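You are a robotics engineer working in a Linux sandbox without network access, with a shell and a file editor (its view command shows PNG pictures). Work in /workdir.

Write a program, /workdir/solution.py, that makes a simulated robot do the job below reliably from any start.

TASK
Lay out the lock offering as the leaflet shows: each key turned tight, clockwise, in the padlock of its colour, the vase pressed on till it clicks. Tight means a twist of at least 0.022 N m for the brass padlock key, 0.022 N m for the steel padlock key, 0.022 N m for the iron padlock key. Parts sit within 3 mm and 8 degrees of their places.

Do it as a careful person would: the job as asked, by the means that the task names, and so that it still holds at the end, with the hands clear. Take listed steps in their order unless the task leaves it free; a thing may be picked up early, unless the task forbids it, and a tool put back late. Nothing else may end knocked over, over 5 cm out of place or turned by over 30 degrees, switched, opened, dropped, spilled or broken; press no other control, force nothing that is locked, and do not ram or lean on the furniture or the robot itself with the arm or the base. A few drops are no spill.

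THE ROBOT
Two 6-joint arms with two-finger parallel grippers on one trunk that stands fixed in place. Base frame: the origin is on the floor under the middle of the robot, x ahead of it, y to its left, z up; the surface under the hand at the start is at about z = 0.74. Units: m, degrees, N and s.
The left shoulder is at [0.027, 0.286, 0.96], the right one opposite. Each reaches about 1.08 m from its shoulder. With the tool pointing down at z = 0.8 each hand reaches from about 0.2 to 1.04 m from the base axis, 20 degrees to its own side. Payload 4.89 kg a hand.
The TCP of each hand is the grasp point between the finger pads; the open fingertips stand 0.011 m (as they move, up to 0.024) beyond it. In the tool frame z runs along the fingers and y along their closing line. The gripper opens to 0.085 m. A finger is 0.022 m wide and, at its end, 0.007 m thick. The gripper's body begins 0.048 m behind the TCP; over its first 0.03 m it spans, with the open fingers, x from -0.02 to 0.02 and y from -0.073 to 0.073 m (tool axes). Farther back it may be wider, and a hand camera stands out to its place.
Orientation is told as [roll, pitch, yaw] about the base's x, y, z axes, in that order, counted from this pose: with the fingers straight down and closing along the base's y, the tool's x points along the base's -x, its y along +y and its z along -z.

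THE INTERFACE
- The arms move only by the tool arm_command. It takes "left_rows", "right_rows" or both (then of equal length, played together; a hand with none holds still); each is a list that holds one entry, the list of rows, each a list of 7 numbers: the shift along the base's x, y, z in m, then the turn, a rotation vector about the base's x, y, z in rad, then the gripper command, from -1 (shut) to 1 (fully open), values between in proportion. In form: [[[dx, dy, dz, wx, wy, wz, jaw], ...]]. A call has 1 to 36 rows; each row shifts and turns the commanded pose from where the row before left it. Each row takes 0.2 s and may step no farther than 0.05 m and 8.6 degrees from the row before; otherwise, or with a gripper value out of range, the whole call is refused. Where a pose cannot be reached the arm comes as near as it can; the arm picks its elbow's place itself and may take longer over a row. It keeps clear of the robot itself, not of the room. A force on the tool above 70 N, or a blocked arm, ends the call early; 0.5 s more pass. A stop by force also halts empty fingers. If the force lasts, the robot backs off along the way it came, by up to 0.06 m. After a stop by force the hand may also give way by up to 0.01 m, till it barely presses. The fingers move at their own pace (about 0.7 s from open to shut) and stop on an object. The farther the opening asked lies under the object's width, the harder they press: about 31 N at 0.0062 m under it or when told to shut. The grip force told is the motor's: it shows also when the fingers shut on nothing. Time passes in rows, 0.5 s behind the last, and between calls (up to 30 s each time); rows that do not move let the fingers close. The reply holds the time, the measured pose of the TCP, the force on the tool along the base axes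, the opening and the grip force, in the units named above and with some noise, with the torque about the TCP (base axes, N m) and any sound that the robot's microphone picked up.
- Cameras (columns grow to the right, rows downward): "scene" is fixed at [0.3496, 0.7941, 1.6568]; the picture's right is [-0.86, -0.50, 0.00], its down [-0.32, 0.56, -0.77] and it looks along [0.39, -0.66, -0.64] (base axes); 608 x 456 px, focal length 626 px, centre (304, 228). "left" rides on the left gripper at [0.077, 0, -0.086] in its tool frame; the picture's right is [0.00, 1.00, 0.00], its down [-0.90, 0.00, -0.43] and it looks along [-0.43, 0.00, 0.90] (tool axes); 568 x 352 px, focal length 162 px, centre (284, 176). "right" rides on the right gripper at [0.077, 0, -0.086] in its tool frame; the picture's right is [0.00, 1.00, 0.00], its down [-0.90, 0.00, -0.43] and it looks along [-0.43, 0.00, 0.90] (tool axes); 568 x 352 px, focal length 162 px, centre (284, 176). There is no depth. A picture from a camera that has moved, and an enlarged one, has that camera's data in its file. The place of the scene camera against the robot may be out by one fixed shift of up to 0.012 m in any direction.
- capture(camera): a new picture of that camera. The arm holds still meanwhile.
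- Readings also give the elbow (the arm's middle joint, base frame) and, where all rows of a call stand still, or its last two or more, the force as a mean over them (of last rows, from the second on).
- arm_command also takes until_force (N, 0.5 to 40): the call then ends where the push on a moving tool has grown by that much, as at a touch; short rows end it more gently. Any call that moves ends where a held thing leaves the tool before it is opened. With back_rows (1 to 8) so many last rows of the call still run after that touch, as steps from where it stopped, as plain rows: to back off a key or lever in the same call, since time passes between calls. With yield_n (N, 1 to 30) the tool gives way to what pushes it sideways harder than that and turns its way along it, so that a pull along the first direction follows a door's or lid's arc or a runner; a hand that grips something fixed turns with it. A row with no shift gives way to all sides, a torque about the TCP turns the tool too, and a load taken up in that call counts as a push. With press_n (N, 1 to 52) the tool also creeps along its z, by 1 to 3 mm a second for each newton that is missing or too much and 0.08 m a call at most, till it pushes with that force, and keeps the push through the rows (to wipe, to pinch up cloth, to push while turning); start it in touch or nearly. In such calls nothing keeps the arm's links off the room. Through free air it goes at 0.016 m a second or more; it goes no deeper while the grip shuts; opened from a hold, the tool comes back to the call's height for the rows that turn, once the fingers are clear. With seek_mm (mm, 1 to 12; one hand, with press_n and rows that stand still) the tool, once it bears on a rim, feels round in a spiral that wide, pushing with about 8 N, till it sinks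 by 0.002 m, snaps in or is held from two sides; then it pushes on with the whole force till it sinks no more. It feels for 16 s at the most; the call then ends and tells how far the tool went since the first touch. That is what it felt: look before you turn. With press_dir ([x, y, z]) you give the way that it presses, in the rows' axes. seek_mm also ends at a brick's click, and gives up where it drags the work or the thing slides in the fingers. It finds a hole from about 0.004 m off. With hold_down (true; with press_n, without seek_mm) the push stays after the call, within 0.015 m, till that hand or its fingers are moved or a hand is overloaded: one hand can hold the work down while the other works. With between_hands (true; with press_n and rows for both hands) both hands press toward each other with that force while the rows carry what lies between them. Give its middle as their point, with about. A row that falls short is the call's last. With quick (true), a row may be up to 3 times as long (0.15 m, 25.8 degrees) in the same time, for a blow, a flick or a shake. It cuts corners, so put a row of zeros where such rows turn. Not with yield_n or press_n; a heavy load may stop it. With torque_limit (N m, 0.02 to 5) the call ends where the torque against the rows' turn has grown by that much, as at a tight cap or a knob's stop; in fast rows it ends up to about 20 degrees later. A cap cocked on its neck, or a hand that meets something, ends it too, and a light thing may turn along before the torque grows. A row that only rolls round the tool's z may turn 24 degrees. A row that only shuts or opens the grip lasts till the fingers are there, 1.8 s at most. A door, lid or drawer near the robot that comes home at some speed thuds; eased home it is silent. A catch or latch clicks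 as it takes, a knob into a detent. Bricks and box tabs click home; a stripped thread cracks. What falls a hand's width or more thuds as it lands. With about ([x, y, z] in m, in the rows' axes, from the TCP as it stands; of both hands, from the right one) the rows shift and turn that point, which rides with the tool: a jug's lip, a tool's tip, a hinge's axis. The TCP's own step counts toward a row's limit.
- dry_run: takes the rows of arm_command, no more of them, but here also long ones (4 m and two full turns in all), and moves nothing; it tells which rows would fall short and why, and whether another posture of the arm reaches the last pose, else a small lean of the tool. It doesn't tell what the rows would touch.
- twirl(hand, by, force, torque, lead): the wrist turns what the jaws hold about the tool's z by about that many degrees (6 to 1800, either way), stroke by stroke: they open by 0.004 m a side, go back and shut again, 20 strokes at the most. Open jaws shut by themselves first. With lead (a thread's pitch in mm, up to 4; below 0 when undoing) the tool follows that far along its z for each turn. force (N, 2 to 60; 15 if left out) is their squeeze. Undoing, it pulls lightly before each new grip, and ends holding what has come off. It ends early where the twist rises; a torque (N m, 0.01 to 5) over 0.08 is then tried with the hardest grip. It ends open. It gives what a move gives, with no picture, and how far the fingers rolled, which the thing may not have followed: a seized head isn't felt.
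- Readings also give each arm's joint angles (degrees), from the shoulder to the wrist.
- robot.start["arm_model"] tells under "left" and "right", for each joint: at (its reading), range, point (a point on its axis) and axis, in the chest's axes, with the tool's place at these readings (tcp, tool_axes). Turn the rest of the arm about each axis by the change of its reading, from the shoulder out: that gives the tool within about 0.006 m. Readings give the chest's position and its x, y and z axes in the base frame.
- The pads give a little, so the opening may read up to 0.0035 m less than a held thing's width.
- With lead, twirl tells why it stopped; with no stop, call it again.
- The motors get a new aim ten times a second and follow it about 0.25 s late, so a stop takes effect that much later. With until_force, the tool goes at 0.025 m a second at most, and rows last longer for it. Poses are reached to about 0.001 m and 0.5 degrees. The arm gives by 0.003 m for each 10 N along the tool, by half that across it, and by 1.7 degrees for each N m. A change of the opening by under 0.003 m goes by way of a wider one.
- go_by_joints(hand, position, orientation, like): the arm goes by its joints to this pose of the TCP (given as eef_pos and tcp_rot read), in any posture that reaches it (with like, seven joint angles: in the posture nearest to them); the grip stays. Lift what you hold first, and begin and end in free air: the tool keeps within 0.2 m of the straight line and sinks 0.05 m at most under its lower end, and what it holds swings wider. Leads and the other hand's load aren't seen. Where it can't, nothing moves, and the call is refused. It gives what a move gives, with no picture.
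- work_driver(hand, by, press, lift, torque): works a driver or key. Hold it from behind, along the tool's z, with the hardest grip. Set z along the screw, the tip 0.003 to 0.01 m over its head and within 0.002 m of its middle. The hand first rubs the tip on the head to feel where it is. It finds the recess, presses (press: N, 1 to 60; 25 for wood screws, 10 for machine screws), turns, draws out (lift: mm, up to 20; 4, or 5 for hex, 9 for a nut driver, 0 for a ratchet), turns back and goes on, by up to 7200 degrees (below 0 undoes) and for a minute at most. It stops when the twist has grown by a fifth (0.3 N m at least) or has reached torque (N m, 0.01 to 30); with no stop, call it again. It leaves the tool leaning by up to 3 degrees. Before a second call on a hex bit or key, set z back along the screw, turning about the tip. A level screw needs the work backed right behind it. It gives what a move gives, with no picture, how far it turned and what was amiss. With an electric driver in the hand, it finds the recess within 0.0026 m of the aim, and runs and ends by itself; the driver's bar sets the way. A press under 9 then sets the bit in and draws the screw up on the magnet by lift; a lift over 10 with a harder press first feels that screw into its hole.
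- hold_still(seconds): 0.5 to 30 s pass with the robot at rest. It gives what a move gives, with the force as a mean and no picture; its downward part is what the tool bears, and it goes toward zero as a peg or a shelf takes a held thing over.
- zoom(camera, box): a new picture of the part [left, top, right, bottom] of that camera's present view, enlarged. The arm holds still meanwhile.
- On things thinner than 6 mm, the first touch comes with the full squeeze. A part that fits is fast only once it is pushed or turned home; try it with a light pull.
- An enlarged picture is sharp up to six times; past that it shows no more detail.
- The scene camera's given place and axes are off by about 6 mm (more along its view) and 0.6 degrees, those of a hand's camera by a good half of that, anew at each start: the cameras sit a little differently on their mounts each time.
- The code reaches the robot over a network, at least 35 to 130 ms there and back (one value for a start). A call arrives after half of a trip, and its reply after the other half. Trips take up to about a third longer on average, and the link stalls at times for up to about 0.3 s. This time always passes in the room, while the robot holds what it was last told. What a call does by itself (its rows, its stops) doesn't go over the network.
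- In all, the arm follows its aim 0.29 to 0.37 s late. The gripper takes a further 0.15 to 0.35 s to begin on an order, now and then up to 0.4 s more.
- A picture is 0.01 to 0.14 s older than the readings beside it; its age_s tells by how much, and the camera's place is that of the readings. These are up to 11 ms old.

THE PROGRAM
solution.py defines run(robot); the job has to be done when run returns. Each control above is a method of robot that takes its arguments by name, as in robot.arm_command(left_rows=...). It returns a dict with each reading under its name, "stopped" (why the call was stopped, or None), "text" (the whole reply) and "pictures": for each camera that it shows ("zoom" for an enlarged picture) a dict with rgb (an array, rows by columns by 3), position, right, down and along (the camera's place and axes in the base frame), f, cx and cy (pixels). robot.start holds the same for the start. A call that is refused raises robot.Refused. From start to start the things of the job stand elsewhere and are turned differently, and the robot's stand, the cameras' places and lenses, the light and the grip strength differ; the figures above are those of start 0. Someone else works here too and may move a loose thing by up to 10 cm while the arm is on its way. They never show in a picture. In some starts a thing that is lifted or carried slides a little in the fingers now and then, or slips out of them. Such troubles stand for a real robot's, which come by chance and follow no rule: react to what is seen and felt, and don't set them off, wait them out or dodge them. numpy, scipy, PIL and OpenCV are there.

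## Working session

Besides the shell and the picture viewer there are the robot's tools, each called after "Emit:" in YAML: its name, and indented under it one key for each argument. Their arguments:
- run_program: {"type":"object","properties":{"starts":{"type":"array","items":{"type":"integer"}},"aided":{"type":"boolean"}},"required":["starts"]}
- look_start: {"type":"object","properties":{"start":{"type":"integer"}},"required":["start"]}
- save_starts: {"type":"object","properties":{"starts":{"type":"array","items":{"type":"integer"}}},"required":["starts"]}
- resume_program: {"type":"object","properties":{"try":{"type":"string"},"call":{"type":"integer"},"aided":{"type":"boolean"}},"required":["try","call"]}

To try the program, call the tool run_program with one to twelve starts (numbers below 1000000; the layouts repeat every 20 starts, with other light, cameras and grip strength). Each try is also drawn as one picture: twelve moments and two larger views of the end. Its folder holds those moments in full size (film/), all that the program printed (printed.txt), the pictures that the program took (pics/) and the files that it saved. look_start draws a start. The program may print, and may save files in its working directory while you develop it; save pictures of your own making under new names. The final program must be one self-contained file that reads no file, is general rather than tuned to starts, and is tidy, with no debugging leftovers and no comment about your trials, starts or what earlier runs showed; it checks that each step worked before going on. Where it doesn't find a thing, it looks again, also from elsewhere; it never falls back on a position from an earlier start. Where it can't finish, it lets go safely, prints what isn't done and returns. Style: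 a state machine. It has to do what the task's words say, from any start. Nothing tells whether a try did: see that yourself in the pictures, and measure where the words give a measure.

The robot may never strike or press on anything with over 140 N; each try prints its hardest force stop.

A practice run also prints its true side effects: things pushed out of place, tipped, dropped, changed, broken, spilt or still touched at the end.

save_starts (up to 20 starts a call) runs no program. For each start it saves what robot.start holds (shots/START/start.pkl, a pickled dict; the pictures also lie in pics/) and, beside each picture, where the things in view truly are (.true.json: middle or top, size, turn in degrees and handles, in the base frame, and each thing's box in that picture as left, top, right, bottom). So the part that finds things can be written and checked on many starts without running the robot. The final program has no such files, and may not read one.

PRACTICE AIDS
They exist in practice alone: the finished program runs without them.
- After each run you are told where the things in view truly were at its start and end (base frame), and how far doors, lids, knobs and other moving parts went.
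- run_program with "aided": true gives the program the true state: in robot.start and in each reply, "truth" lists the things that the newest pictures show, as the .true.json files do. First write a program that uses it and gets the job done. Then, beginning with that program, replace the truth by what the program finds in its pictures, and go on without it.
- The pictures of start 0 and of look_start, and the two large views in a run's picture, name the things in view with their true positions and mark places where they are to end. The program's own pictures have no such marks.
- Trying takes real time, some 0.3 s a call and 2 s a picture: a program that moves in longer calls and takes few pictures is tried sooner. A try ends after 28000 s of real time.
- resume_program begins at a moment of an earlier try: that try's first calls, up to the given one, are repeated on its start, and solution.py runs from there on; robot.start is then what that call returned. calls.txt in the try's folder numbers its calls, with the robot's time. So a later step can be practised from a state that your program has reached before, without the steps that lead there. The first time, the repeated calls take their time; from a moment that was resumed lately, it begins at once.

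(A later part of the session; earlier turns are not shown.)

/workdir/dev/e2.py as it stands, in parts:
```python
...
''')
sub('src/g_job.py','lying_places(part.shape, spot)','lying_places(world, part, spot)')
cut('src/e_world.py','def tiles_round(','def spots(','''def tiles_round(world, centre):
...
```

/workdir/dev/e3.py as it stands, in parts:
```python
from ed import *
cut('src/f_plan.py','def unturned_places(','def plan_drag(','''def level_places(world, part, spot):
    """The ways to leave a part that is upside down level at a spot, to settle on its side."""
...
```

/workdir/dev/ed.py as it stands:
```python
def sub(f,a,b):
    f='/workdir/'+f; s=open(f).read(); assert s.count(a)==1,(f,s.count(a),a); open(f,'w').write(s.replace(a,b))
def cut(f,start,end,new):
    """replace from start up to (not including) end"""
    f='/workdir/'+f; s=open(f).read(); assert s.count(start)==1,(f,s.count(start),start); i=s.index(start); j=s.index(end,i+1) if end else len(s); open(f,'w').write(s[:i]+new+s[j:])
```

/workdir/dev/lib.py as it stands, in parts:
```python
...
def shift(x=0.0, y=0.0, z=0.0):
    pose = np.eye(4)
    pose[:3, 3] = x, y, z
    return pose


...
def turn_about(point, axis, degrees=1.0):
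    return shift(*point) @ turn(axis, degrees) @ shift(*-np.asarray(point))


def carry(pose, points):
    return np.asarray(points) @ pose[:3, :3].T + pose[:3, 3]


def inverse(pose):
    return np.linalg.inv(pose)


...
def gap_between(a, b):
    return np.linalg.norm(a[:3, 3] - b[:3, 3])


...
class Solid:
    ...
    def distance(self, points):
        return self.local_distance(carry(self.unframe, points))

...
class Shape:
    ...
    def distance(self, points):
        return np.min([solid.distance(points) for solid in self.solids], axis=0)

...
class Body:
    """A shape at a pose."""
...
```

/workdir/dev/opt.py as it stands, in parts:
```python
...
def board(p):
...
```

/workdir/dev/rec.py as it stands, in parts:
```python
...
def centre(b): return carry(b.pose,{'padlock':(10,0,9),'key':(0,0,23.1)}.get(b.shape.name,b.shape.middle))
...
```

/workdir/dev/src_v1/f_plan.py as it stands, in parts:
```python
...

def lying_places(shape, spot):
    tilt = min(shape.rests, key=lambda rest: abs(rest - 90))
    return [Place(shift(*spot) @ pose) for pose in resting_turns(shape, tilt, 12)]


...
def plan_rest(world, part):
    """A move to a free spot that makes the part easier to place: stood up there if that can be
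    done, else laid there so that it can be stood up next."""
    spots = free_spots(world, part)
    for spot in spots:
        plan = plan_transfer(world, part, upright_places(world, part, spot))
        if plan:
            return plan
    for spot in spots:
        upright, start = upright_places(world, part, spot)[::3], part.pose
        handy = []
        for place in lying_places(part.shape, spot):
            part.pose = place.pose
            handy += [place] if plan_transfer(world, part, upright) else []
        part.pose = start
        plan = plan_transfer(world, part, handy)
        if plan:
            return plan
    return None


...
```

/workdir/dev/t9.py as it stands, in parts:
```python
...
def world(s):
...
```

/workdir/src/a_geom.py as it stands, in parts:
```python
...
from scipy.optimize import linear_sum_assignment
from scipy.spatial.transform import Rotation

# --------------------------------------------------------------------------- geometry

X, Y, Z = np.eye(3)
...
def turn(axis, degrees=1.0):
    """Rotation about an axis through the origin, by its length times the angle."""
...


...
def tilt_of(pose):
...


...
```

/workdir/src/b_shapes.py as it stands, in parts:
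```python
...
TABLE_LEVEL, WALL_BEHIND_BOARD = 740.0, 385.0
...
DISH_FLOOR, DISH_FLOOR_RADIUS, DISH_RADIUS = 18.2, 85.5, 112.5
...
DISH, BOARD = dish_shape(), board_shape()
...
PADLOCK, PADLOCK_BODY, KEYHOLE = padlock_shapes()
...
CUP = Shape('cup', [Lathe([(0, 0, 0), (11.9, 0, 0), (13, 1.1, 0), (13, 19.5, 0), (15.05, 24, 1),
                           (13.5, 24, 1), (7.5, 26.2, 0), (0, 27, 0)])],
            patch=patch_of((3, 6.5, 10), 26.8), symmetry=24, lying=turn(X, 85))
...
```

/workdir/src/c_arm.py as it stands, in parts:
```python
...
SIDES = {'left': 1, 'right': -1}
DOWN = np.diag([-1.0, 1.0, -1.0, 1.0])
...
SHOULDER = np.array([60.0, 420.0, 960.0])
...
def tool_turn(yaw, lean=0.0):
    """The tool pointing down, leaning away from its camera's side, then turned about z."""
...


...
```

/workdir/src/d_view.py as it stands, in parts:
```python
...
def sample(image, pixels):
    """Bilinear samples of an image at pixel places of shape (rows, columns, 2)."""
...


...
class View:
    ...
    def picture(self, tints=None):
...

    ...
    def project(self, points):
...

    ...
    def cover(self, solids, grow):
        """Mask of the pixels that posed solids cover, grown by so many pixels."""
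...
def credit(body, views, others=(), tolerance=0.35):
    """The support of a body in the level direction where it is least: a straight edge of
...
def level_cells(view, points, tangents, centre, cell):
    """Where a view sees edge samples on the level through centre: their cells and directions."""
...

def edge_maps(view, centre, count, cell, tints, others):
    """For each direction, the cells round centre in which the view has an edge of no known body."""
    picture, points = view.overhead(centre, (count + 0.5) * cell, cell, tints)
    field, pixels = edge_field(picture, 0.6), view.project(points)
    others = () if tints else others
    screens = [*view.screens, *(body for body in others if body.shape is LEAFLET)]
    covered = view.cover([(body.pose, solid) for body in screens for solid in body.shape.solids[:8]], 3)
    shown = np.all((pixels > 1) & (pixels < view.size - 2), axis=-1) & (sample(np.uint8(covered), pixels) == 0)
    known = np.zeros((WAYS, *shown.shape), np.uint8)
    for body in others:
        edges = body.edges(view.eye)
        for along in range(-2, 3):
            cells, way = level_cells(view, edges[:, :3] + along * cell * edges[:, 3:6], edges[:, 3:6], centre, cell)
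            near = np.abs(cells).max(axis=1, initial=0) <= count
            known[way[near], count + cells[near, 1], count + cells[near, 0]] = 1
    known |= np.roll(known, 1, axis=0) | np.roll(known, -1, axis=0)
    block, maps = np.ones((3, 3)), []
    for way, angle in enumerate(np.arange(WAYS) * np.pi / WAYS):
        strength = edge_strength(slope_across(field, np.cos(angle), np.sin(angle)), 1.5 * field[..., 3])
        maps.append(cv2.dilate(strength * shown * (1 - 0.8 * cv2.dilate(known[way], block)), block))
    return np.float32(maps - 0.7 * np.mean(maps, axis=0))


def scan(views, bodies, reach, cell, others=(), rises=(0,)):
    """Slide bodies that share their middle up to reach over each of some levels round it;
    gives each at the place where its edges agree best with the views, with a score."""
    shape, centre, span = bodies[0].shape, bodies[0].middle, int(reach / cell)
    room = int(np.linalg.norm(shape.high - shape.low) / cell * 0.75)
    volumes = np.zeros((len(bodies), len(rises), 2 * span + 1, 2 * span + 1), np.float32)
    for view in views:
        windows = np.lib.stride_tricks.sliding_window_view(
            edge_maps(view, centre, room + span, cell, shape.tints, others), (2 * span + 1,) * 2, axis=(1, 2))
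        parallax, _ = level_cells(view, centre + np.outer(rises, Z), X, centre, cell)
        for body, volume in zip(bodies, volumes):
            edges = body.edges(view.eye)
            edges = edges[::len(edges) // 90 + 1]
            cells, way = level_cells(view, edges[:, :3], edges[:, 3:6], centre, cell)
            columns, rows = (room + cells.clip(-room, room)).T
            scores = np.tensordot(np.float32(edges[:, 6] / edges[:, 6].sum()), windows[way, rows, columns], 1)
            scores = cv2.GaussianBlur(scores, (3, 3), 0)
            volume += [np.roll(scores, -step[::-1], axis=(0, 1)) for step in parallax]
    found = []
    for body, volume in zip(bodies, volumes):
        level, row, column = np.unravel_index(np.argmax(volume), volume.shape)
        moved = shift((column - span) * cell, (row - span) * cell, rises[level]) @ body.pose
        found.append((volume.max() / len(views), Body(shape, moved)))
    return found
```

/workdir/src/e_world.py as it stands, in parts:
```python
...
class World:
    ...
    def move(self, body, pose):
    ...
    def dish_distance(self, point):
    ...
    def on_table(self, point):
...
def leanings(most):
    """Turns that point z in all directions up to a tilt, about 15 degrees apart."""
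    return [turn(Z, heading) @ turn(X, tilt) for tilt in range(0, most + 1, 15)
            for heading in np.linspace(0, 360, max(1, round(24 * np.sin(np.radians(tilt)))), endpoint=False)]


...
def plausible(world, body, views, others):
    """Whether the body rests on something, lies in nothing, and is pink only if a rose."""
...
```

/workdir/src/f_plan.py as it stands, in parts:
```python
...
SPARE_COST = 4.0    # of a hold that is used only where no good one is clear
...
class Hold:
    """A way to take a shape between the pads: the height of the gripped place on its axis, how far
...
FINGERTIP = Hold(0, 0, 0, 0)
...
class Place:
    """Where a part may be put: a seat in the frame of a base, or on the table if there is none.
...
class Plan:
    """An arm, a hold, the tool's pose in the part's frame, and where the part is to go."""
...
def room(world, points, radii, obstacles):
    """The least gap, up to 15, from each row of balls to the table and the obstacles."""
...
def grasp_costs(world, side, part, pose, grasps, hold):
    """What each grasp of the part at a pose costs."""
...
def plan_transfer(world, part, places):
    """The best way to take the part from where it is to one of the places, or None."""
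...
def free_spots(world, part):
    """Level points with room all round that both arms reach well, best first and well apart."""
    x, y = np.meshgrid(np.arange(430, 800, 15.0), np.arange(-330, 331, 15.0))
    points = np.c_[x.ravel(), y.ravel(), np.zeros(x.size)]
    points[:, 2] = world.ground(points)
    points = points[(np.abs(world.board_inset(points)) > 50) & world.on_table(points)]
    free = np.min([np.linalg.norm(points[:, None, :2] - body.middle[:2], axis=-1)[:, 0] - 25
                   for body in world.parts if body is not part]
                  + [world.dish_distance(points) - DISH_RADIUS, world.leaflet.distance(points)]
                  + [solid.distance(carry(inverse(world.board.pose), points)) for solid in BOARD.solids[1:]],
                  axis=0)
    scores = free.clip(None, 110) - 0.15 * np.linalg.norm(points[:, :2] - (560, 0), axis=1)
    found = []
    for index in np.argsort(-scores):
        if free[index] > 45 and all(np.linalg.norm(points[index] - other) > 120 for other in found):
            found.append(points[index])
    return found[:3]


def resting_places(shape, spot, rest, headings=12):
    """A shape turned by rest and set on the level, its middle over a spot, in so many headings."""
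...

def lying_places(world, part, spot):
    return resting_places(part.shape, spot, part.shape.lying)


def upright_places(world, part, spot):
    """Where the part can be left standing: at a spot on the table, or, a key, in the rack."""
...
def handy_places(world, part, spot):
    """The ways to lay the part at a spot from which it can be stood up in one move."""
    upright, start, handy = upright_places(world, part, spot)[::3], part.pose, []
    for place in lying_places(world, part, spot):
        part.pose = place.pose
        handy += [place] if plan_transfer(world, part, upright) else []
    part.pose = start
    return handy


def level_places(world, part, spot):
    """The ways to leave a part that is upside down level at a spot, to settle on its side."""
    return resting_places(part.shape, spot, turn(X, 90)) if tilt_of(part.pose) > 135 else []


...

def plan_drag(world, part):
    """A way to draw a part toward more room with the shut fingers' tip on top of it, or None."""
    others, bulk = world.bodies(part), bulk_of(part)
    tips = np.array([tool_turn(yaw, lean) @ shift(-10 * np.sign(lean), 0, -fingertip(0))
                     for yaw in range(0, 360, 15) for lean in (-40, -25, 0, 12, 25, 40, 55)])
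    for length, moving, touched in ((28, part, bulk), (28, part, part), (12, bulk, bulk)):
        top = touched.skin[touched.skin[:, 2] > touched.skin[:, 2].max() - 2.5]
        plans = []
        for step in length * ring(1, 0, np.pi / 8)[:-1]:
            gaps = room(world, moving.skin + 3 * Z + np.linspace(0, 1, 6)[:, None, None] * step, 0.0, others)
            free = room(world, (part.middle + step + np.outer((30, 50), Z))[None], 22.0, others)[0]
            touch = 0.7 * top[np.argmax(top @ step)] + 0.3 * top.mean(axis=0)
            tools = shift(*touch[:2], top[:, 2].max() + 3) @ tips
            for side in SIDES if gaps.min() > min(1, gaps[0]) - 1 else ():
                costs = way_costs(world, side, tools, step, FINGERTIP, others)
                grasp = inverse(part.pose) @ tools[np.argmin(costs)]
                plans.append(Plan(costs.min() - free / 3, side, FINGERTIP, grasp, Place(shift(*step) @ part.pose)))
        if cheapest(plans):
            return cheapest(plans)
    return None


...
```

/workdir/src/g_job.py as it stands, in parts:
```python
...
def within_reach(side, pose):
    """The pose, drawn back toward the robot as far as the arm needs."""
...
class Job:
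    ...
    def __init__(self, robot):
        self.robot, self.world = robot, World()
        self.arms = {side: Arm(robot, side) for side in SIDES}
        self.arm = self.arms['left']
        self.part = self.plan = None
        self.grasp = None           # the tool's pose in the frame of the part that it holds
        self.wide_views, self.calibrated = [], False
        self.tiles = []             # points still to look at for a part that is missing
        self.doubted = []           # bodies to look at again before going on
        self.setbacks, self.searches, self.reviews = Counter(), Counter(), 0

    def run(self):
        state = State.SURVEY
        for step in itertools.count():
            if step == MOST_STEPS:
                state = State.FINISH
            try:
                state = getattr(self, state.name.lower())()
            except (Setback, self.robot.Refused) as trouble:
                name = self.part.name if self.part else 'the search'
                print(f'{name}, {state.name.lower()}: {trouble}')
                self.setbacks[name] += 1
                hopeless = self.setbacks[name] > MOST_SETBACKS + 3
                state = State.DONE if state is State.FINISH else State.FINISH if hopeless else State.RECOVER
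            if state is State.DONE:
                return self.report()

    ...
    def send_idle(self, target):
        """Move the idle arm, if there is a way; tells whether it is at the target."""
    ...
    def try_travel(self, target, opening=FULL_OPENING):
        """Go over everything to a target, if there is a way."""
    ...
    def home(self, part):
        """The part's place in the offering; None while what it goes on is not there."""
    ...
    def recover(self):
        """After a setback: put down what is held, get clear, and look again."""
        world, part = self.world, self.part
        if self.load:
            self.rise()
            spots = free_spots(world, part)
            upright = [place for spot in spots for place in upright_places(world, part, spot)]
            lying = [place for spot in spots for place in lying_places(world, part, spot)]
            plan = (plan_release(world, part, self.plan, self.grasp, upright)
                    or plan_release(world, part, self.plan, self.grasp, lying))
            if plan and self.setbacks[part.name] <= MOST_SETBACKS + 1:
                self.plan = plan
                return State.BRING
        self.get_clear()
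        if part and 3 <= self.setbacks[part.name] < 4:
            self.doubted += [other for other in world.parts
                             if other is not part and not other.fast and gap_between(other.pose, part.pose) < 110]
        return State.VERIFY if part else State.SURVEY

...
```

```bash
cd /workdir/dev; cat > e6.py <<'EOF'
from ed import *
cut('src/f_plan.py','def level_places(','def plan_drag(','''def rest_choices(world, part):
    """Sets of places at free spots that make the part easier to place, best first: stood up, laid
    so that it can be stood up next, left level to settle on its side, or just brought there."""
    spots = free_spots(world, part)
    yield from (upright_places(world, part, spot) for spot in spots)
    yield from (handy_places(world, part, spot) for spot in spots)
    for spot in spots[:1]:
        if tilt_of(part.pose) > 135:
            yield resting_places(part.shape, spot, turn(X, 90))
        if np.linalg.norm((part.middle - spot)[:2]) > 40:
            yield resting_places(part.shape, spot, part.pose)


def plan_rest(world, part):
    plans = (plan_transfer(world, part, places) for places in rest_choices(world, part) if places)
    return next(filter(None, plans), None)


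''')
sub('src/f_plan.py','''def lying_places(world, part, spot):
    return resting_places(part.shape, spot, part.shape.lying)
''','''def lying_places(shape, spot):
    return resting_places(shape, spot, shape.lying)
''')
sub('src/f_plan.py','in lying_places(world, part, spot)','in lying_places(part.shape, spot)')
sub('src/g_job.py','lying_places(world, part, spot)','lying_places(part.shape, spot)')
sub('src/a_geom.py','''import Rotation

# ---''','''import Rotation


# ---''')
sub('src/g_job.py','except (Setback, self.robot.Refused) as trouble:','except (Setback, self.robot.Refused, ValueError) as trouble:')
EOF
python3 e6.py; cd ..; awk 'length>108{print FILENAME":"FNR": "$0}' src/*.py
```

```text
src/c_arm.py:122:         self.force, self.torque = (np.array(reply[self.side + name]) for name in ('_contact_force', '_torque'))
src/d_view.py:205:             rows.append(np.c_[weights, (strengths * np.exp(-0.5 * (offsets / width) ** 2)).max(axis=1), aside])
src/d_view.py:261:     shown = np.all((pixels > 1) & (pixels < view.size - 2), axis=-1) & (sample(np.uint8(covered), pixels) == 0)
src/d_view.py:266:             cells, way = level_cells(view, edges[:, :3] + along * cell * edges[:, 3:6], edges[:, 3:6], centre, cell)
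src/d_view.py:285:             edge_maps(view, centre, room + span, cell, shape.tints, others), (2 * span + 1,) * 2, axis=(1, 2))
src/d_view.py:292:             scores = np.tensordot(np.float32(edges[:, 6] / edges[:, 6].sum()), windows[way, rows, columns], 1)
src/e_world.py:192:             for heading in np.linspace(0, 360, max(1, round(24 * np.sin(np.radians(tilt)))), endpoint=False)]
src/e_world.py:225:     pink = np.hstack([view.picture(rose_tints)[view.cover([(body.pose, solid)], 0), 0] > 30 for view in views])
src/e_world.py:255:         found += [(body, credit(body, views, others)) for body in bodies if plausible(world, body, views, others)]
src/e_world.py:294:     return [(score, point) for score, point in zip(roundness[rows, columns], points) if world.on_table(point)]
src/f_plan.py:27:     return [Hold(height, depth, width, width + 7, SPARE_COST + depth ** -1 + 0.3 * abs(side), side * aside, **options)
src/f_plan.py:90:             near = near[(points[near, axis] + radii[near] > low) & (points[near, axis] - radii[near] < high)]
src/f_plan.py:170:                 alike = np.trace(inverse(tool)[:3, :3] @ (part.pose @ grasps)[..., :3, :3], axis1=-2, axis2=-1)
src/f_plan.py:202:             worst = np.maximum(worst, grasp_costs(world, side, key, key.pose @ turn(Z, -swing), grasps, hold))
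src/f_plan.py:222:                   + [solid.distance(carry(inverse(world.board.pose), points)) for solid in BOARD.solids[1:]],
src/f_plan.py:288:             gaps = room(world, moving.skin + 3 * Z + np.linspace(0, 1, 6)[:, None, None] * step, 0.0, others)
src/f_plan.py:295:                 plans.append(Plan(costs.min() - free / 3, side, FINGERTIP, grasp, Place(shift(*step) @ part.pose)))
src/f_plan.py:325:     poses = np.array([shift(*point) @ tool_turn(yaw, lean) @ shift(*-target) for yaw, lean in zip(yaws, leans)])
src/g_job.py:170:         distance = {side: np.linalg.norm((point - SHOULDER * [1, sign, 1])[:2]) for side, sign in SIDES.items()}
src/g_job.py:198:         pose = within_reach(side, shift(point[0] - 40, point[1] + SIDES[side] * 360, self.world.table + 270) @ DOWN)
src/g_job.py:215:             guesses = [Body(part.shape, shift(z=-drop) @ turn_about(pinch, axes @ (x, y, 0)) @ expected.pose)
src/g_job.py:247:                 pose = shift(centre[0] + ahead, centre[1] + SIDES[side] * aside, TABLE_LEVEL + height) @ DOWN
src/g_job.py:277:         view = min(self.wide_views, key=lambda view: np.linalg.norm(view.project(near) - view.size * (0.5, 0.3)))
src/g_job.py:339:             point = max(candidates, key=lambda candidate: candidate[0])[1] if candidates else self.tiles.pop(0)
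src/g_job.py:468:         if part.shape is PADLOCK and (abs(turned) > 3 or aside > 1.9) and self.setbacks['turning ' + part.name] < 3:
src/g_job.py:476:         direct = plan_transfer(world, part, [self.home(part)]) if part.shades or part.shape is not CUP else None
src/g_job.py:506:         if self.move(shift(z=-sink) @ tool, 3.5, until_force=4) and (self.arm.pose - tool)[2, 3] > sink - 0.5:
src/g_job.py:654:                              if other is not part and not other.fast and gap_between(other.pose, part.pose) < 110]
```

```bash
cd /workdir/dev; cat > e7.py <<'EOF'
from ed import *
sub('src/c_arm.py','''        self.force, self.torque = (np.array(reply[self.side + name]) for name in ('_contact_force', '_torque'))
''','''        self.force = np.array(reply[self.side + '_contact_force'])
        self.torque = np.array(reply[self.side + '_torque'])
''')
sub('src/d_view.py','''            rows.append(np.c_[weights, (strengths * np.exp(-0.5 * (offsets / width) ** 2)).max(axis=1), aside])
''','''            found = np.max(strengths * np.exp(-0.5 * (offsets / width) ** 2), axis=1)
            rows.append(np.c_[weights, found, aside])
''')
sub('src/d_view.py','''    shown = np.all((pixels > 1) & (pixels < view.size - 2), axis=-1) & (sample(np.uint8(covered), pixels) == 0)
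''','''    shown = np.all((pixels > 1) & (pixels < view.size - 2), axis=-1)
    shown &= sample(np.uint8(covered), pixels) == 0
''')
sub('src/d_view.py','''        edges = body.edges(view.eye)
        for along in range(-2, 3):
            cells, way = level_cells(view, edges[:, :3] + along * cell * edges[:, 3:6], edges[:, 3:6], centre, cell)
''','''        places, tangents, _ = np.hsplit(body.edges(view.eye), (3, 6))
        for along in range(-2, 3):
            cells, way = level_cells(view, places + along * cell * tangents, tangents, centre, cell)
''')
cut('src/d_view.py','    room = int(np.linalg.norm(shape.high','            scores = cv2.GaussianBlur(scores','''    border = int(np.linalg.norm(shape.high - shape.low) / cell * 0.75)
    volumes = np.zeros((len(bodies), len(rises), 2 * span + 1, 2 * span + 1), np.float32)
    for view in views:
        maps = edge_maps(view, centre, border + span, cell, shape.tints, others)
        windows = np.lib.stride_tricks.sliding_window_view(maps, (2 * span + 1,) * 2, axis=(1, 2))
        parallax, _ = level_cells(view, centre + np.outer(rises, Z), X, centre, cell)
        for body, volume in zip(bodies, volumes):
            edges = body.edges(view.eye)
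            edges = edges[::len(edges) // 90 + 1]
            cells, way = level_cells(view, edges[:, :3], edges[:, 3:6], centre, cell)
            columns, rows = (border + cells.clip(-border, border)).T
            weights = np.float32(edges[:, 6] / edges[:, 6].sum())
            scores = np.tensordot(weights, windows[way, rows, columns], 1)
''')
sub('src/e_world.py','''    return [turn(Z, heading) @ turn(X, tilt) for tilt in range(0, most + 1, 15)
            for heading in np.linspace(0, 360, max(1, round(24 * np.sin(np.radians(tilt)))), endpoint=False)]
''','''    counts = {tilt: max(1, round(24 * np.sin(np.radians(tilt)))) for tilt in range(0, most + 1, 15)}
    return [turn(Z, 360 * k / count) @ turn(X, tilt) for tilt, count in counts.items() for k in range(count)]
''')
sub('src/e_world.py','''    pink = np.hstack([view.picture(rose_tints)[view.cover([(body.pose, solid)], 0), 0] > 30 for view in views])
''','''    pink = np.hstack([view.picture(rose_tints)[view.cover([(body.pose, solid)], 0), 0] > 30
                      for view in views])
''')
sub('src/e_world.py','''        found += [(body, credit(body, views, others)) for body in bodies if plausible(world, body, views, others)]
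''','''        found += [(body, credit(body, views, others)) for body in bodies
                  if plausible(world, body, views, others)]
''')
sub('src/e_world.py','''    return [(score, point) for score, point in zip(roundness[rows, columns], points) if world.on_table(point)]
''','''    on_table = world.on_table(points)
    return list(zip(roundness[rows, columns][on_table], points[on_table]))
''')
sub('src/f_plan.py','''    return [Hold(height, depth, width, width + 7, SPARE_COST + depth ** -1 + 0.3 * abs(side), side * aside, **options)
            for side in (0, -1, 1)]
''','''    cost = SPARE_COST + 1 / depth
    return [Hold(height, depth, width, width + 7, cost + 0.3 * abs(side), side * aside, **options)
            for side in (0, -1, 1)]
''')
sub('src/f_plan.py','''            near = near[(points[near, axis] + radii[near] > low) & (points[near, axis] - radii[near] < high)]
''','''            along = points[near, axis]
            near = near[(along + radii[near] > low) & (along - radii[near] < high)]
''')
sub('src/f_plan.py','''                alike = np.trace(inverse(tool)[:3, :3] @ (part.pose @ grasps)[..., :3, :3], axis1=-2, axis2=-1)
                taking += 2 * (alike > 2.8)
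''','''                turns = (inverse(tool) @ part.pose @ grasps)[..., :3, :3]
                taking += 2 * (np.trace(turns, axis1=-2, axis2=-1) > 2.8)
''')
sub('src/f_plan.py','''            worst = np.maximum(worst, grasp_costs(world, side, key, key.pose @ turn(Z, -swing), grasps, hold))
''','''            turned = key.pose @ turn(Z, -swing)
            worst = np.maximum(worst, grasp_costs(world, side, key, turned, grasps, hold))
''')
cut('src/f_plan.py','    free = np.min([np.linalg.norm(points[:, None, :2]','    scores = free.clip','''    on_board = carry(inverse(world.board.pose), points)
    gaps = [world.dish_distance(points) - DISH_RADIUS, world.leaflet.distance(points)]
    gaps += [solid.distance(on_board) for solid in BOARD.solids[1:]]
    gaps += [np.linalg.norm((points - other.middle)[:, :2], axis=1) - 25
             for other in world.parts if other is not part]
    free = np.min(gaps, axis=0)
''')
sub('src/f_plan.py','''            gaps = room(world, moving.skin + 3 * Z + np.linspace(0, 1, 6)[:, None, None] * step, 0.0, others)
''','''            sweep = moving.skin + 3 * Z + np.linspace(0, 1, 6)[:, None, None] * step
            gaps = room(world, sweep, 0.0, others)
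''')
sub('src/f_plan.py','''                plans.append(Plan(costs.min() - free / 3, side, FINGERTIP, grasp, Place(shift(*step) @ part.pose)))
''','''                place = Place(shift(*step) @ part.pose)
                plans.append(Plan(costs.min() - free / 3, side, FINGERTIP, grasp, place))
''')
sub('src/f_plan.py','''    poses = np.array([shift(*point) @ tool_turn(yaw, lean) @ shift(*-target) for yaw, lean in zip(yaws, leans)])
''','''    poses = shift(*point) @ np.array(list(map(tool_turn, yaws, leans))) @ shift(*-target)
''')
sub('src/g_job.py','''        distance = {side: np.linalg.norm((point - SHOULDER * [1, sign, 1])[:2]) for side, sign in SIDES.items()}
''','''        distance = {side: np.linalg.norm((point - SHOULDER * [1, SIDES[side], 1])[:2]) for side in SIDES}
''')
sub('src/g_job.py','''        pose = within_reach(side, shift(point[0] - 40, point[1] + SIDES[side] * 360, self.world.table + 270) @ DOWN)
        if not self.send_idle(pose):
''','''        pose = shift(point[0] - 40, point[1] + SIDES[side] * 360, self.world.table + 270) @ DOWN
        if not self.send_idle(within_reach(side, pose)):
''')
sub('src/g_job.py','''            guesses = [Body(part.shape, shift(z=-drop) @ turn_about(pinch, axes @ (x, y, 0)) @ expected.pose)
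                       for drop, x, y in itertools.product((0, 4, 8), angles if swivels else (0,), angles)]
''','''            slides = [shift(z=-drop) @ turn_about(pinch, axes @ (x, y, 0))
                      for drop, x, y in itertools.product((0, 4, 8), angles if swivels else (0,), angles)]
            guesses = [Body(part.shape, slide @ expected.pose) for slide in slides]
''')
sub('src/g_job.py','''                pose = shift(centre[0] + ahead, centre[1] + SIDES[side] * aside, TABLE_LEVEL + height) @ DOWN
                if self.try_travel(within_reach(side, pose)):
''','''                place = centre[0] + ahead, centre[1] + SIDES[side] * aside, self.world.table + height
                if self.try_travel(within_reach(side, shift(*place) @ DOWN)):
''')
sub('src/g_job.py','''        view = min(self.wide_views, key=lambda view: np.linalg.norm(view.project(near) - view.size * (0.5, 0.3)))
''','''        view = min(self.wide_views,
                   key=lambda view: np.linalg.norm(view.project(near) - view.size * (0.5, 0.3)))
''')
sub('src/g_job.py','''            point = max(candidates, key=lambda candidate: candidate[0])[1] if candidates else self.tiles.pop(0)
''','''            point = max(candidates, key=lambda entry: entry[0])[1] if candidates else self.tiles.pop(0)
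''')
sub('src/g_job.py','''        if part.shape is PADLOCK and (abs(turned) > 3 or aside > 1.9) and self.setbacks['turning ' + part.name] < 3:
            self.setbacks['turning ' + part.name] += 1
''','''        if part.shape is PADLOCK and (abs(turned) > 3 or aside > 1.9) and self.trims[part.name] < 3:
            self.trims[part.name] += 1
''')
sub('src/g_job.py','''        self.setbacks, self.searches, self.reviews = Counter(), Counter(), 0
''','''        self.setbacks, self.searches, self.trims, self.reviews = Counter(), Counter(), Counter(), 0
''')
sub('src/g_job.py','''        direct = plan_transfer(world, part, [self.home(part)]) if part.shades or part.shape is not CUP else None
''','''        colour_known = part.shades or part.shape is not CUP
        direct = plan_transfer(world, part, [self.home(part)]) if colour_known else None
''')
sub('src/g_job.py','''        if self.move(shift(z=-sink) @ tool, 3.5, until_force=4) and (self.arm.pose - tool)[2, 3] > sink - 0.5:
''','''        touched = self.move(shift(z=-sink) @ tool, 3.5, until_force=4)
        if touched and (self.arm.pose - tool)[2, 3] > sink - 0.5:
''')
sub('src/g_job.py','''            self.doubted += [other for other in world.parts
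                             if other is not part and not other.fast and gap_between(other.pose, part.pose) < 110]
''','''            self.doubted += [other for other in world.parts if other is not part and not other.fast
                             and gap_between(other.pose, part.pose) < 110]
''')
EOF
python3 e7.py; cd ..; sh dev/build.sh; python3 dev/lint.py | grep -v "^unused [a-z]* [0-9]"; cd dev; export OMP_NUM_THREADS=1; python3 r8.py 028_start146 2 rose|head -2; python3 r7.py 027_start146 893
```

```text
unused local local_edges eye
2245 lines; >110: 0 >120: []
[ 974.85816824 -240.26168503  760.        ] [('pink rose', [0.984, -0.241, 0.767], 175)]
[ 980. -242.  775.] 165 -> [ 984.2 -241.1  767.5] 174 merit 64 credit 0.48 True [1.8, 103.9, 4.0, 218.6] 0.7
direct None 25.300403118133545
rest ('right', np.float64(7.5), Hold(height=38, depth=4, width=35.6, opening=47, cost=1.5, aside=0.0, pitch=0.0, spins=(0,), slant=0.0, flat=False), np.float64(37.928211248641475)) 25.300505876541138
```

Emit:
run_program:
  starts: [161,164,165,168,169,173,176,178,160,162,166,170]

```text
start 161: the program ran to its end; ended at 1099 s after 570 calls; force stops 0; side effects: none; picture: runs/029_start161/film.png
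truly, at the start (base frame, m): copper lock dish middle [0.711, -0.014, 0.769], turned 90.0 degrees; brass padlock middle [0.787, 0.207, 0.758], turned -129.0 degrees; steel padlock middle [0.668, 0.22, 0.758], turned 67.0 degrees; iron padlock middle [0.481, 0.027, 0.749], turned -148.0 degrees; kumkum cup middle [0.652, -0.222, 0.763], turned -99.0 degrees; turmeric cup middle [0.477, -0.038, 0.754], turned 177.0 degrees; rice cup middle [0.952, -0.27, 0.754], turned 141.0 degrees; pink rose middle [0.637, -0.335, 0.766], turned -168.0 degrees; brass padlock key middle [0.777, -0.23, 0.775], turned -90.0 degrees; steel padlock key middle [0.777, -0.275, 0.775], turned -90.0 degrees; iron padlock key middle [0.777, -0.185, 0.775], turned -90.0 degrees; brass bud vase middle [0.568, 0.12, 0.769], turned 80.0 degrees; blue felt board middle [0.685, -0.035, 0.754], turned -90.0 degrees; lock offering leaflet middle [0.944, 0.025, 0.873], turned -89.0 degrees
truly, at the end (base frame, m): copper lock dish middle [0.711, -0.014, 0.769], turned 90.0 degrees; brass padlock middle [0.654, -0.015, 0.776], turned -179.0 degrees; steel padlock middle [0.739, -0.064, 0.776], turned -59.0 degrees; iron padlock middle [0.74, 0.035, 0.776], turned 62.0 degrees; kumkum cup middle [0.68, -0.068, 0.781], turned -100.0 degrees; turmeric cup middle [0.679, 0.04, 0.781], turned 178.0 degrees; rice cup middle [0.775, -0.014, 0.781], turned 157.0 degrees; pink rose middle [0.712, -0.015, 0.817], turned -166.0 degrees; brass padlock key middle [0.664, -0.014, 0.795], turned -180.0 degrees; steel padlock key middle [0.734, -0.056, 0.795], turned 120.0 degrees; iron padlock key middle [0.735, 0.026, 0.795], turned 62.0 degrees; brass bud vase middle [0.711, -0.014, 0.792], turned 80.0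 degrees
brass padlock: 0.2 mm off, -0.3 mm up, tilted 0.7, turned -0.6
steel padlock: 0.7 mm off, -0.6 mm up, tilted 0.2, turned -0.1
iron padlock: 0.6 mm off, -0.3 mm up, tilted 0.5, turned -0.2
steel key: 0.1 mm off, 0.8 mm up, tilted 1.7, turned -0.9
steel key: turned by 188 degrees, to a twist of 0.063 N m
steel key: 0.1 mm off, 0.6 mm up, tilted 2.0, turned -1.3
steel padlock: 0.7 mm off, -0.6 mm up, tilted 0.2, turned -6.3
steel padlock: 0.6 mm off, -0.3 mm up, tilted 0.7, turned 0.1
brass key: 0.4 mm off, 0.8 mm up, tilted 1.4, turned -4.6
brass key: turned by 181 degrees, to a twist of 0.078 N m
brass key: 0.3 mm off, 0.2 mm up, tilted 2.7, turned -4.3
brass padlock: 0.6 mm off, -0.5 mm up, tilted 0.8, turned -2.0
iron key: 0.4 mm off, -0.2 mm up, tilted 3.1, turned 0.1
iron key: turned by 186 degrees, to a twist of 0.098 N m
iron key: 0.2 mm off, 0.2 mm up, tilted 2.5, turned -0.4
iron padlock: 0.9 mm off, -0.5 mm up, tilted 0.5, turned -5.5
iron padlock: 0.3 mm off, -0.3 mm up, tilted 0.9, turned 1.5
kumkum cup: 0.6 mm off, -0.3 mm up, tilted 1.9, turned 0.0
turmeric cup: 0.9 mm off, -0.3 mm up, tilted 1.3, turned 0.0
rice cup: 0.7 mm off, -0.8 mm up, tilted 1.3, turned 0.0
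vase: 0.1 mm off, -0.2 mm up, tilted 0.1, turned 0.0
rose: 2.0 mm off, 0.0 mm up, tilted 6.6, turned 0.0
brass padlock: 0.5 mm off, -0.6 mm up, tilted 0.8, turned -6.5
brass padlock: 0.6 mm off, -0.5 mm up, tilted 0.6, turned 0.3
The lock offering is laid out.

start 164: the program ran to its end; ended at 1679 s after 896 calls; force stops 0; side effects: none; picture: runs/029_start164/film.png
truly, at the start (base frame, m): copper lock dish middle [0.8, 0.069, 0.769], turned -90.0 degrees; brass padlock middle [0.861, 0.35, 0.755], turned -48.0 degrees; steel padlock middle [0.702, 0.297, 0.758], turned -50.0 degrees; iron padlock middle [0.586, 0.062, 0.749], turned 176.0 degrees; kumkum cup middle [0.955, -0.194, 0.754], turned 112.0 degrees; turmeric cup middle [0.734, -0.234, 0.754], turned -6.0 degrees; rice cup middle [0.563, -0.234, 0.754], turned 150.0 degrees; pink rose middle [0.672, -0.117, 0.775], turned 88.0 degrees; brass padlock key middle [0.891, -0.126, 0.775], turned -90.0 degrees; steel padlock key middle [0.891, -0.171, 0.775], turned -90.0 degrees; iron padlock key middle [0.891, -0.081, 0.775], turned -90.0 degrees; brass bud vase middle [0.787, -0.256, 0.761], turned 131.0 degrees; blue felt board middle [0.8, 0.069, 0.754], turned -90.0 degrees
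truly, at the end (base frame, m): copper lock dish middle [0.801, 0.068, 0.769], turned -91.0 degrees; brass padlock middle [0.857, 0.067, 0.776], turned -1.0 degrees; steel padlock middle [0.772, 0.117, 0.776], turned 120.0 degrees; iron padlock middle [0.772, 0.019, 0.776], turned -119.0 degrees; kumkum cup middle [0.833, 0.122, 0.781], turned 79.0 degrees; turmeric cup middle [0.565, 0.001, 0.754], turned -56.0 degrees; rice cup middle [0.737, 0.07, 0.781], turned 164.0 degrees; pink rose middle [0.801, 0.068, 0.817], turned -71.0 degrees; brass padlock key middle [0.847, 0.068, 0.795], turned 178.0 degrees; steel padlock key middle [0.777, 0.109, 0.795], turned 119.0 degrees; iron padlock key middle [0.777, 0.028, 0.795], turned 62.0 degrees; brass bud vase middle [0.801, 0.068, 0.792], turned 130.0 degrees
steel padlock: 0.6 mm off, -0.5 mm up, tilted 0.4, turned 0.2
brass padlock: 0.9 mm off, -0.7 mm up, tilted 1.9, turned -0.8
iron padlock: 0.5 mm off, -0.3 mm up, tilted 0.5, turned 0.2
steel key: 0.1 mm off, 0.6 mm up, tilted 1.4, turned 0.7
steel key: turned by 190 degrees, to a twist of 0.107 N m
steel key: 0.3 mm off, 0.4 mm up, tilted 1.3, turned 0.4
steel padlock: 0.7 mm off, -0.5 mm up, tilted 0.4, turned -6.9
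steel padlock: 0.6 mm off, -0.8 mm up, tilted 0.2, turned -0.1
brass key: 0.5 mm off, 0.2 mm up, tilted 2.1, turned -0.2
brass key: turned by 144 degrees, to a twist of 0.015 N m
brass key: 0.5 mm off, 0.1 mm up, tilted 2.5, turned 38.2
brass key: turned by 42 degrees, to a twist of 0.062 N m
brass key: 0.4 mm off, 0.0 mm up, tilted 2.0, turned -0.4
brass padlock: 0.9 mm off, -0.8 mm up, tilted 1.6, turned -5.8
brass padlock: 0.5 mm off, -1.0 mm up, tilted 1.9, turned 3.1
brass padlock: 0.8 mm off, -0.7 mm up, tilted 1.7, turned 0.1
iron key: 0.6 mm off, 0.5 mm up, tilted 2.8, turned 1.9
iron key: turned by 189 degrees, to a twist of 0.125 N m
iron key: 0.1 mm off, 0.3 mm up, tilted 1.8, turned 1.1
iron padlock: 0.6 mm off, -0.5 mm up, tilted 0.4, turned -6.0
iron padlock: 0.7 mm off, -0.5 mm up, tilted 0.7, turned 0.9
kumkum cup, pick: the fingers met something
kumkum cup, pick: the fingers met something
rice cup: 0.7 mm off, -0.9 mm up, tilted 0.9, turned 0.0
turmeric cup, pick: the fingers met something
turmeric cup, pick: the fingers met something
kumkum cup: 0.6 mm off, -0.7 mm up, tilted 0.7, turned 0.0
turmeric cup, pick: the fingers met something
vase: 0.3 mm off, -0.5 mm up, tilted 0.3, turned 0.0
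rose: 0.6 mm off, -0.2 mm up, tilted 4.9, turned 0.0
Not done: turmeric cup

start 165: the program ran to its end; ended at 1111 s after 526 calls; force stops 0; side effects: none; picture: runs/029_start165/film.png
truly, at the start (base frame, m): copper lock dish middle [0.74, -0.078, 0.769], turned -90.0 degrees; brass padlock middle [0.531, 0.05, 0.749], turned 115.0 degrees; steel padlock middle [0.743, 0.15, 0.758], turned -131.0 degrees; iron padlock middle [0.663, 0.156, 0.758], turned -121.0 degrees; kumkum cup middle [0.668, -0.28, 0.763], turned -175.0 degrees; turmeric cup middle [0.56, -0.239, 0.754], turned -164.0 degrees; rice cup middle [0.658, -0.379, 0.754], turned -152.0 degrees; pink rose middle [0.54, -0.101, 0.766], turned 153.0 degrees; brass padlock key middle [0.833, -0.273, 0.775], turned -90.0 degrees; steel padlock key middle [0.833, -0.318, 0.775], turned -90.0 degrees; iron padlock key middle [0.833, -0.228, 0.775], turned -90.0 degrees; brass bud vase middle [0.809, -0.397, 0.761], turned -8.0 degrees; blue felt board middle [0.74, -0.078, 0.754], turned -90.0 degrees
truly, at the end (base frame, m): copper lock dish middle [0.74, -0.078, 0.769], turned -90.0 degrees; brass padlock middle [0.577, 0.047, 0.749], turned 15.0 degrees; steel padlock middle [0.712, -0.03, 0.776], turned 121.0 degrees; iron padlock middle [0.712, -0.128, 0.776], turned -119.0 degrees; kumkum cup middle [0.771, -0.024, 0.781], turned -175.0 degrees; turmeric cup middle [0.771, -0.133, 0.781], turned -166.0 degrees; rice cup middle [0.677, -0.078, 0.781], turned -152.0 degrees; pink rose middle [0.74, -0.079, 0.817], turned 142.0 degrees; brass padlock key middle [0.833, -0.273, 0.775], turned -90.0 degrees; steel padlock key middle [0.717, -0.038, 0.795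], turned 120.0 degrees; iron padlock key middle [0.717, -0.12, 0.795], turned 62.0 degrees; brass bud vase middle [0.74, -0.078, 0.792], turned -7.0 degrees
iron padlock: 0.6 mm off, -0.5 mm up, tilted 0.6, turned 0.1
steel padlock: 0.7 mm off, -0.2 mm up, tilted 0.2, turned -0.8
brass padlock, bring: it slipped out of the fingers
brass padlock, pick: it slipped out of the fingers
brass padlock, pick: it slipped out of the fingers
steel key: 0.1 mm off, 0.7 mm up, tilted 1.9, turned -0.8
steel key: turned by 187 degrees, to a twist of 0.085 N m
steel key: 0.1 mm off, 0.5 mm up, tilted 1.9, turned -0.8
steel padlock: 0.7 mm off, -0.7 mm up, tilted 0.3, turned -6.7
steel padlock: 0.6 mm off, -0.3 mm up, tilted 1.0, turned 0.6
iron key: 0.1 mm off, 0.3 mm up, tilted 1.8, turned 1.0
iron key: turned by 187 degrees, to a twist of 0.082 N m
iron key: 0.4 mm off, -0.6 mm up, tilted 0.2, turned 2.5
iron padlock: 0.6 mm off, -0.4 mm up, tilted 0.4, turned -6.2
iron padlock: 0.6 mm off, -0.6 mm up, tilted 0.5, turned 0.6
rice cup: 1.0 mm off, 0.2 mm up, tilted 1.3, turned 0.0
turmeric cup: 0.8 mm off, -0.5 mm up, tilted 2.2, turned 0.0
kumkum cup: 0.7 mm off, -0.4 mm up, tilted 1.0, turned 0.0
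vase: 0.2 mm off, -0.4 mm up, tilted 0.5, turned 0.0
rose: 1.5 mm off, 0.5 mm up, tilted 5.8, turned 0.0
Not done: brass padlock, brass key

start 168: the program ran to its end; ended at 1167 s after 640 calls; force stops 0; side effects: none; picture: runs/029_start168/film.png
truly, at the start (base frame, m): copper lock dish middle [0.785, 0.015, 0.769], turned -90.0 degrees; brass padlock middle [0.783, 0.246, 0.758], turned 107.0 degrees; steel padlock middle [0.61, 0.095, 0.749], turned 56.0 degrees; iron padlock middle [0.554, -0.004, 0.749], turned -176.0 degrees; kumkum cup middle [0.779, -0.197, 0.763], turned 19.0 degrees; turmeric cup middle [0.661, -0.303, 0.754], turned 59.0 degrees; rice cup middle [0.621, -0.137, 0.754], turned -90.0 degrees; pink rose middle [0.628, 0.01, 0.766], turned 119.0 degrees; brass padlock key middle [0.877, -0.18, 0.775], turned -90.0 degrees; steel padlock key middle [0.877, -0.225, 0.775], turned -90.0 degrees; iron padlock key middle [0.877, -0.135, 0.775], turned -90.0 degrees; brass bud vase middle [0.557, -0.251, 0.761], turned 85.0 degrees; blue felt board middle [0.785, 0.015, 0.754], turned -90.0 degrees
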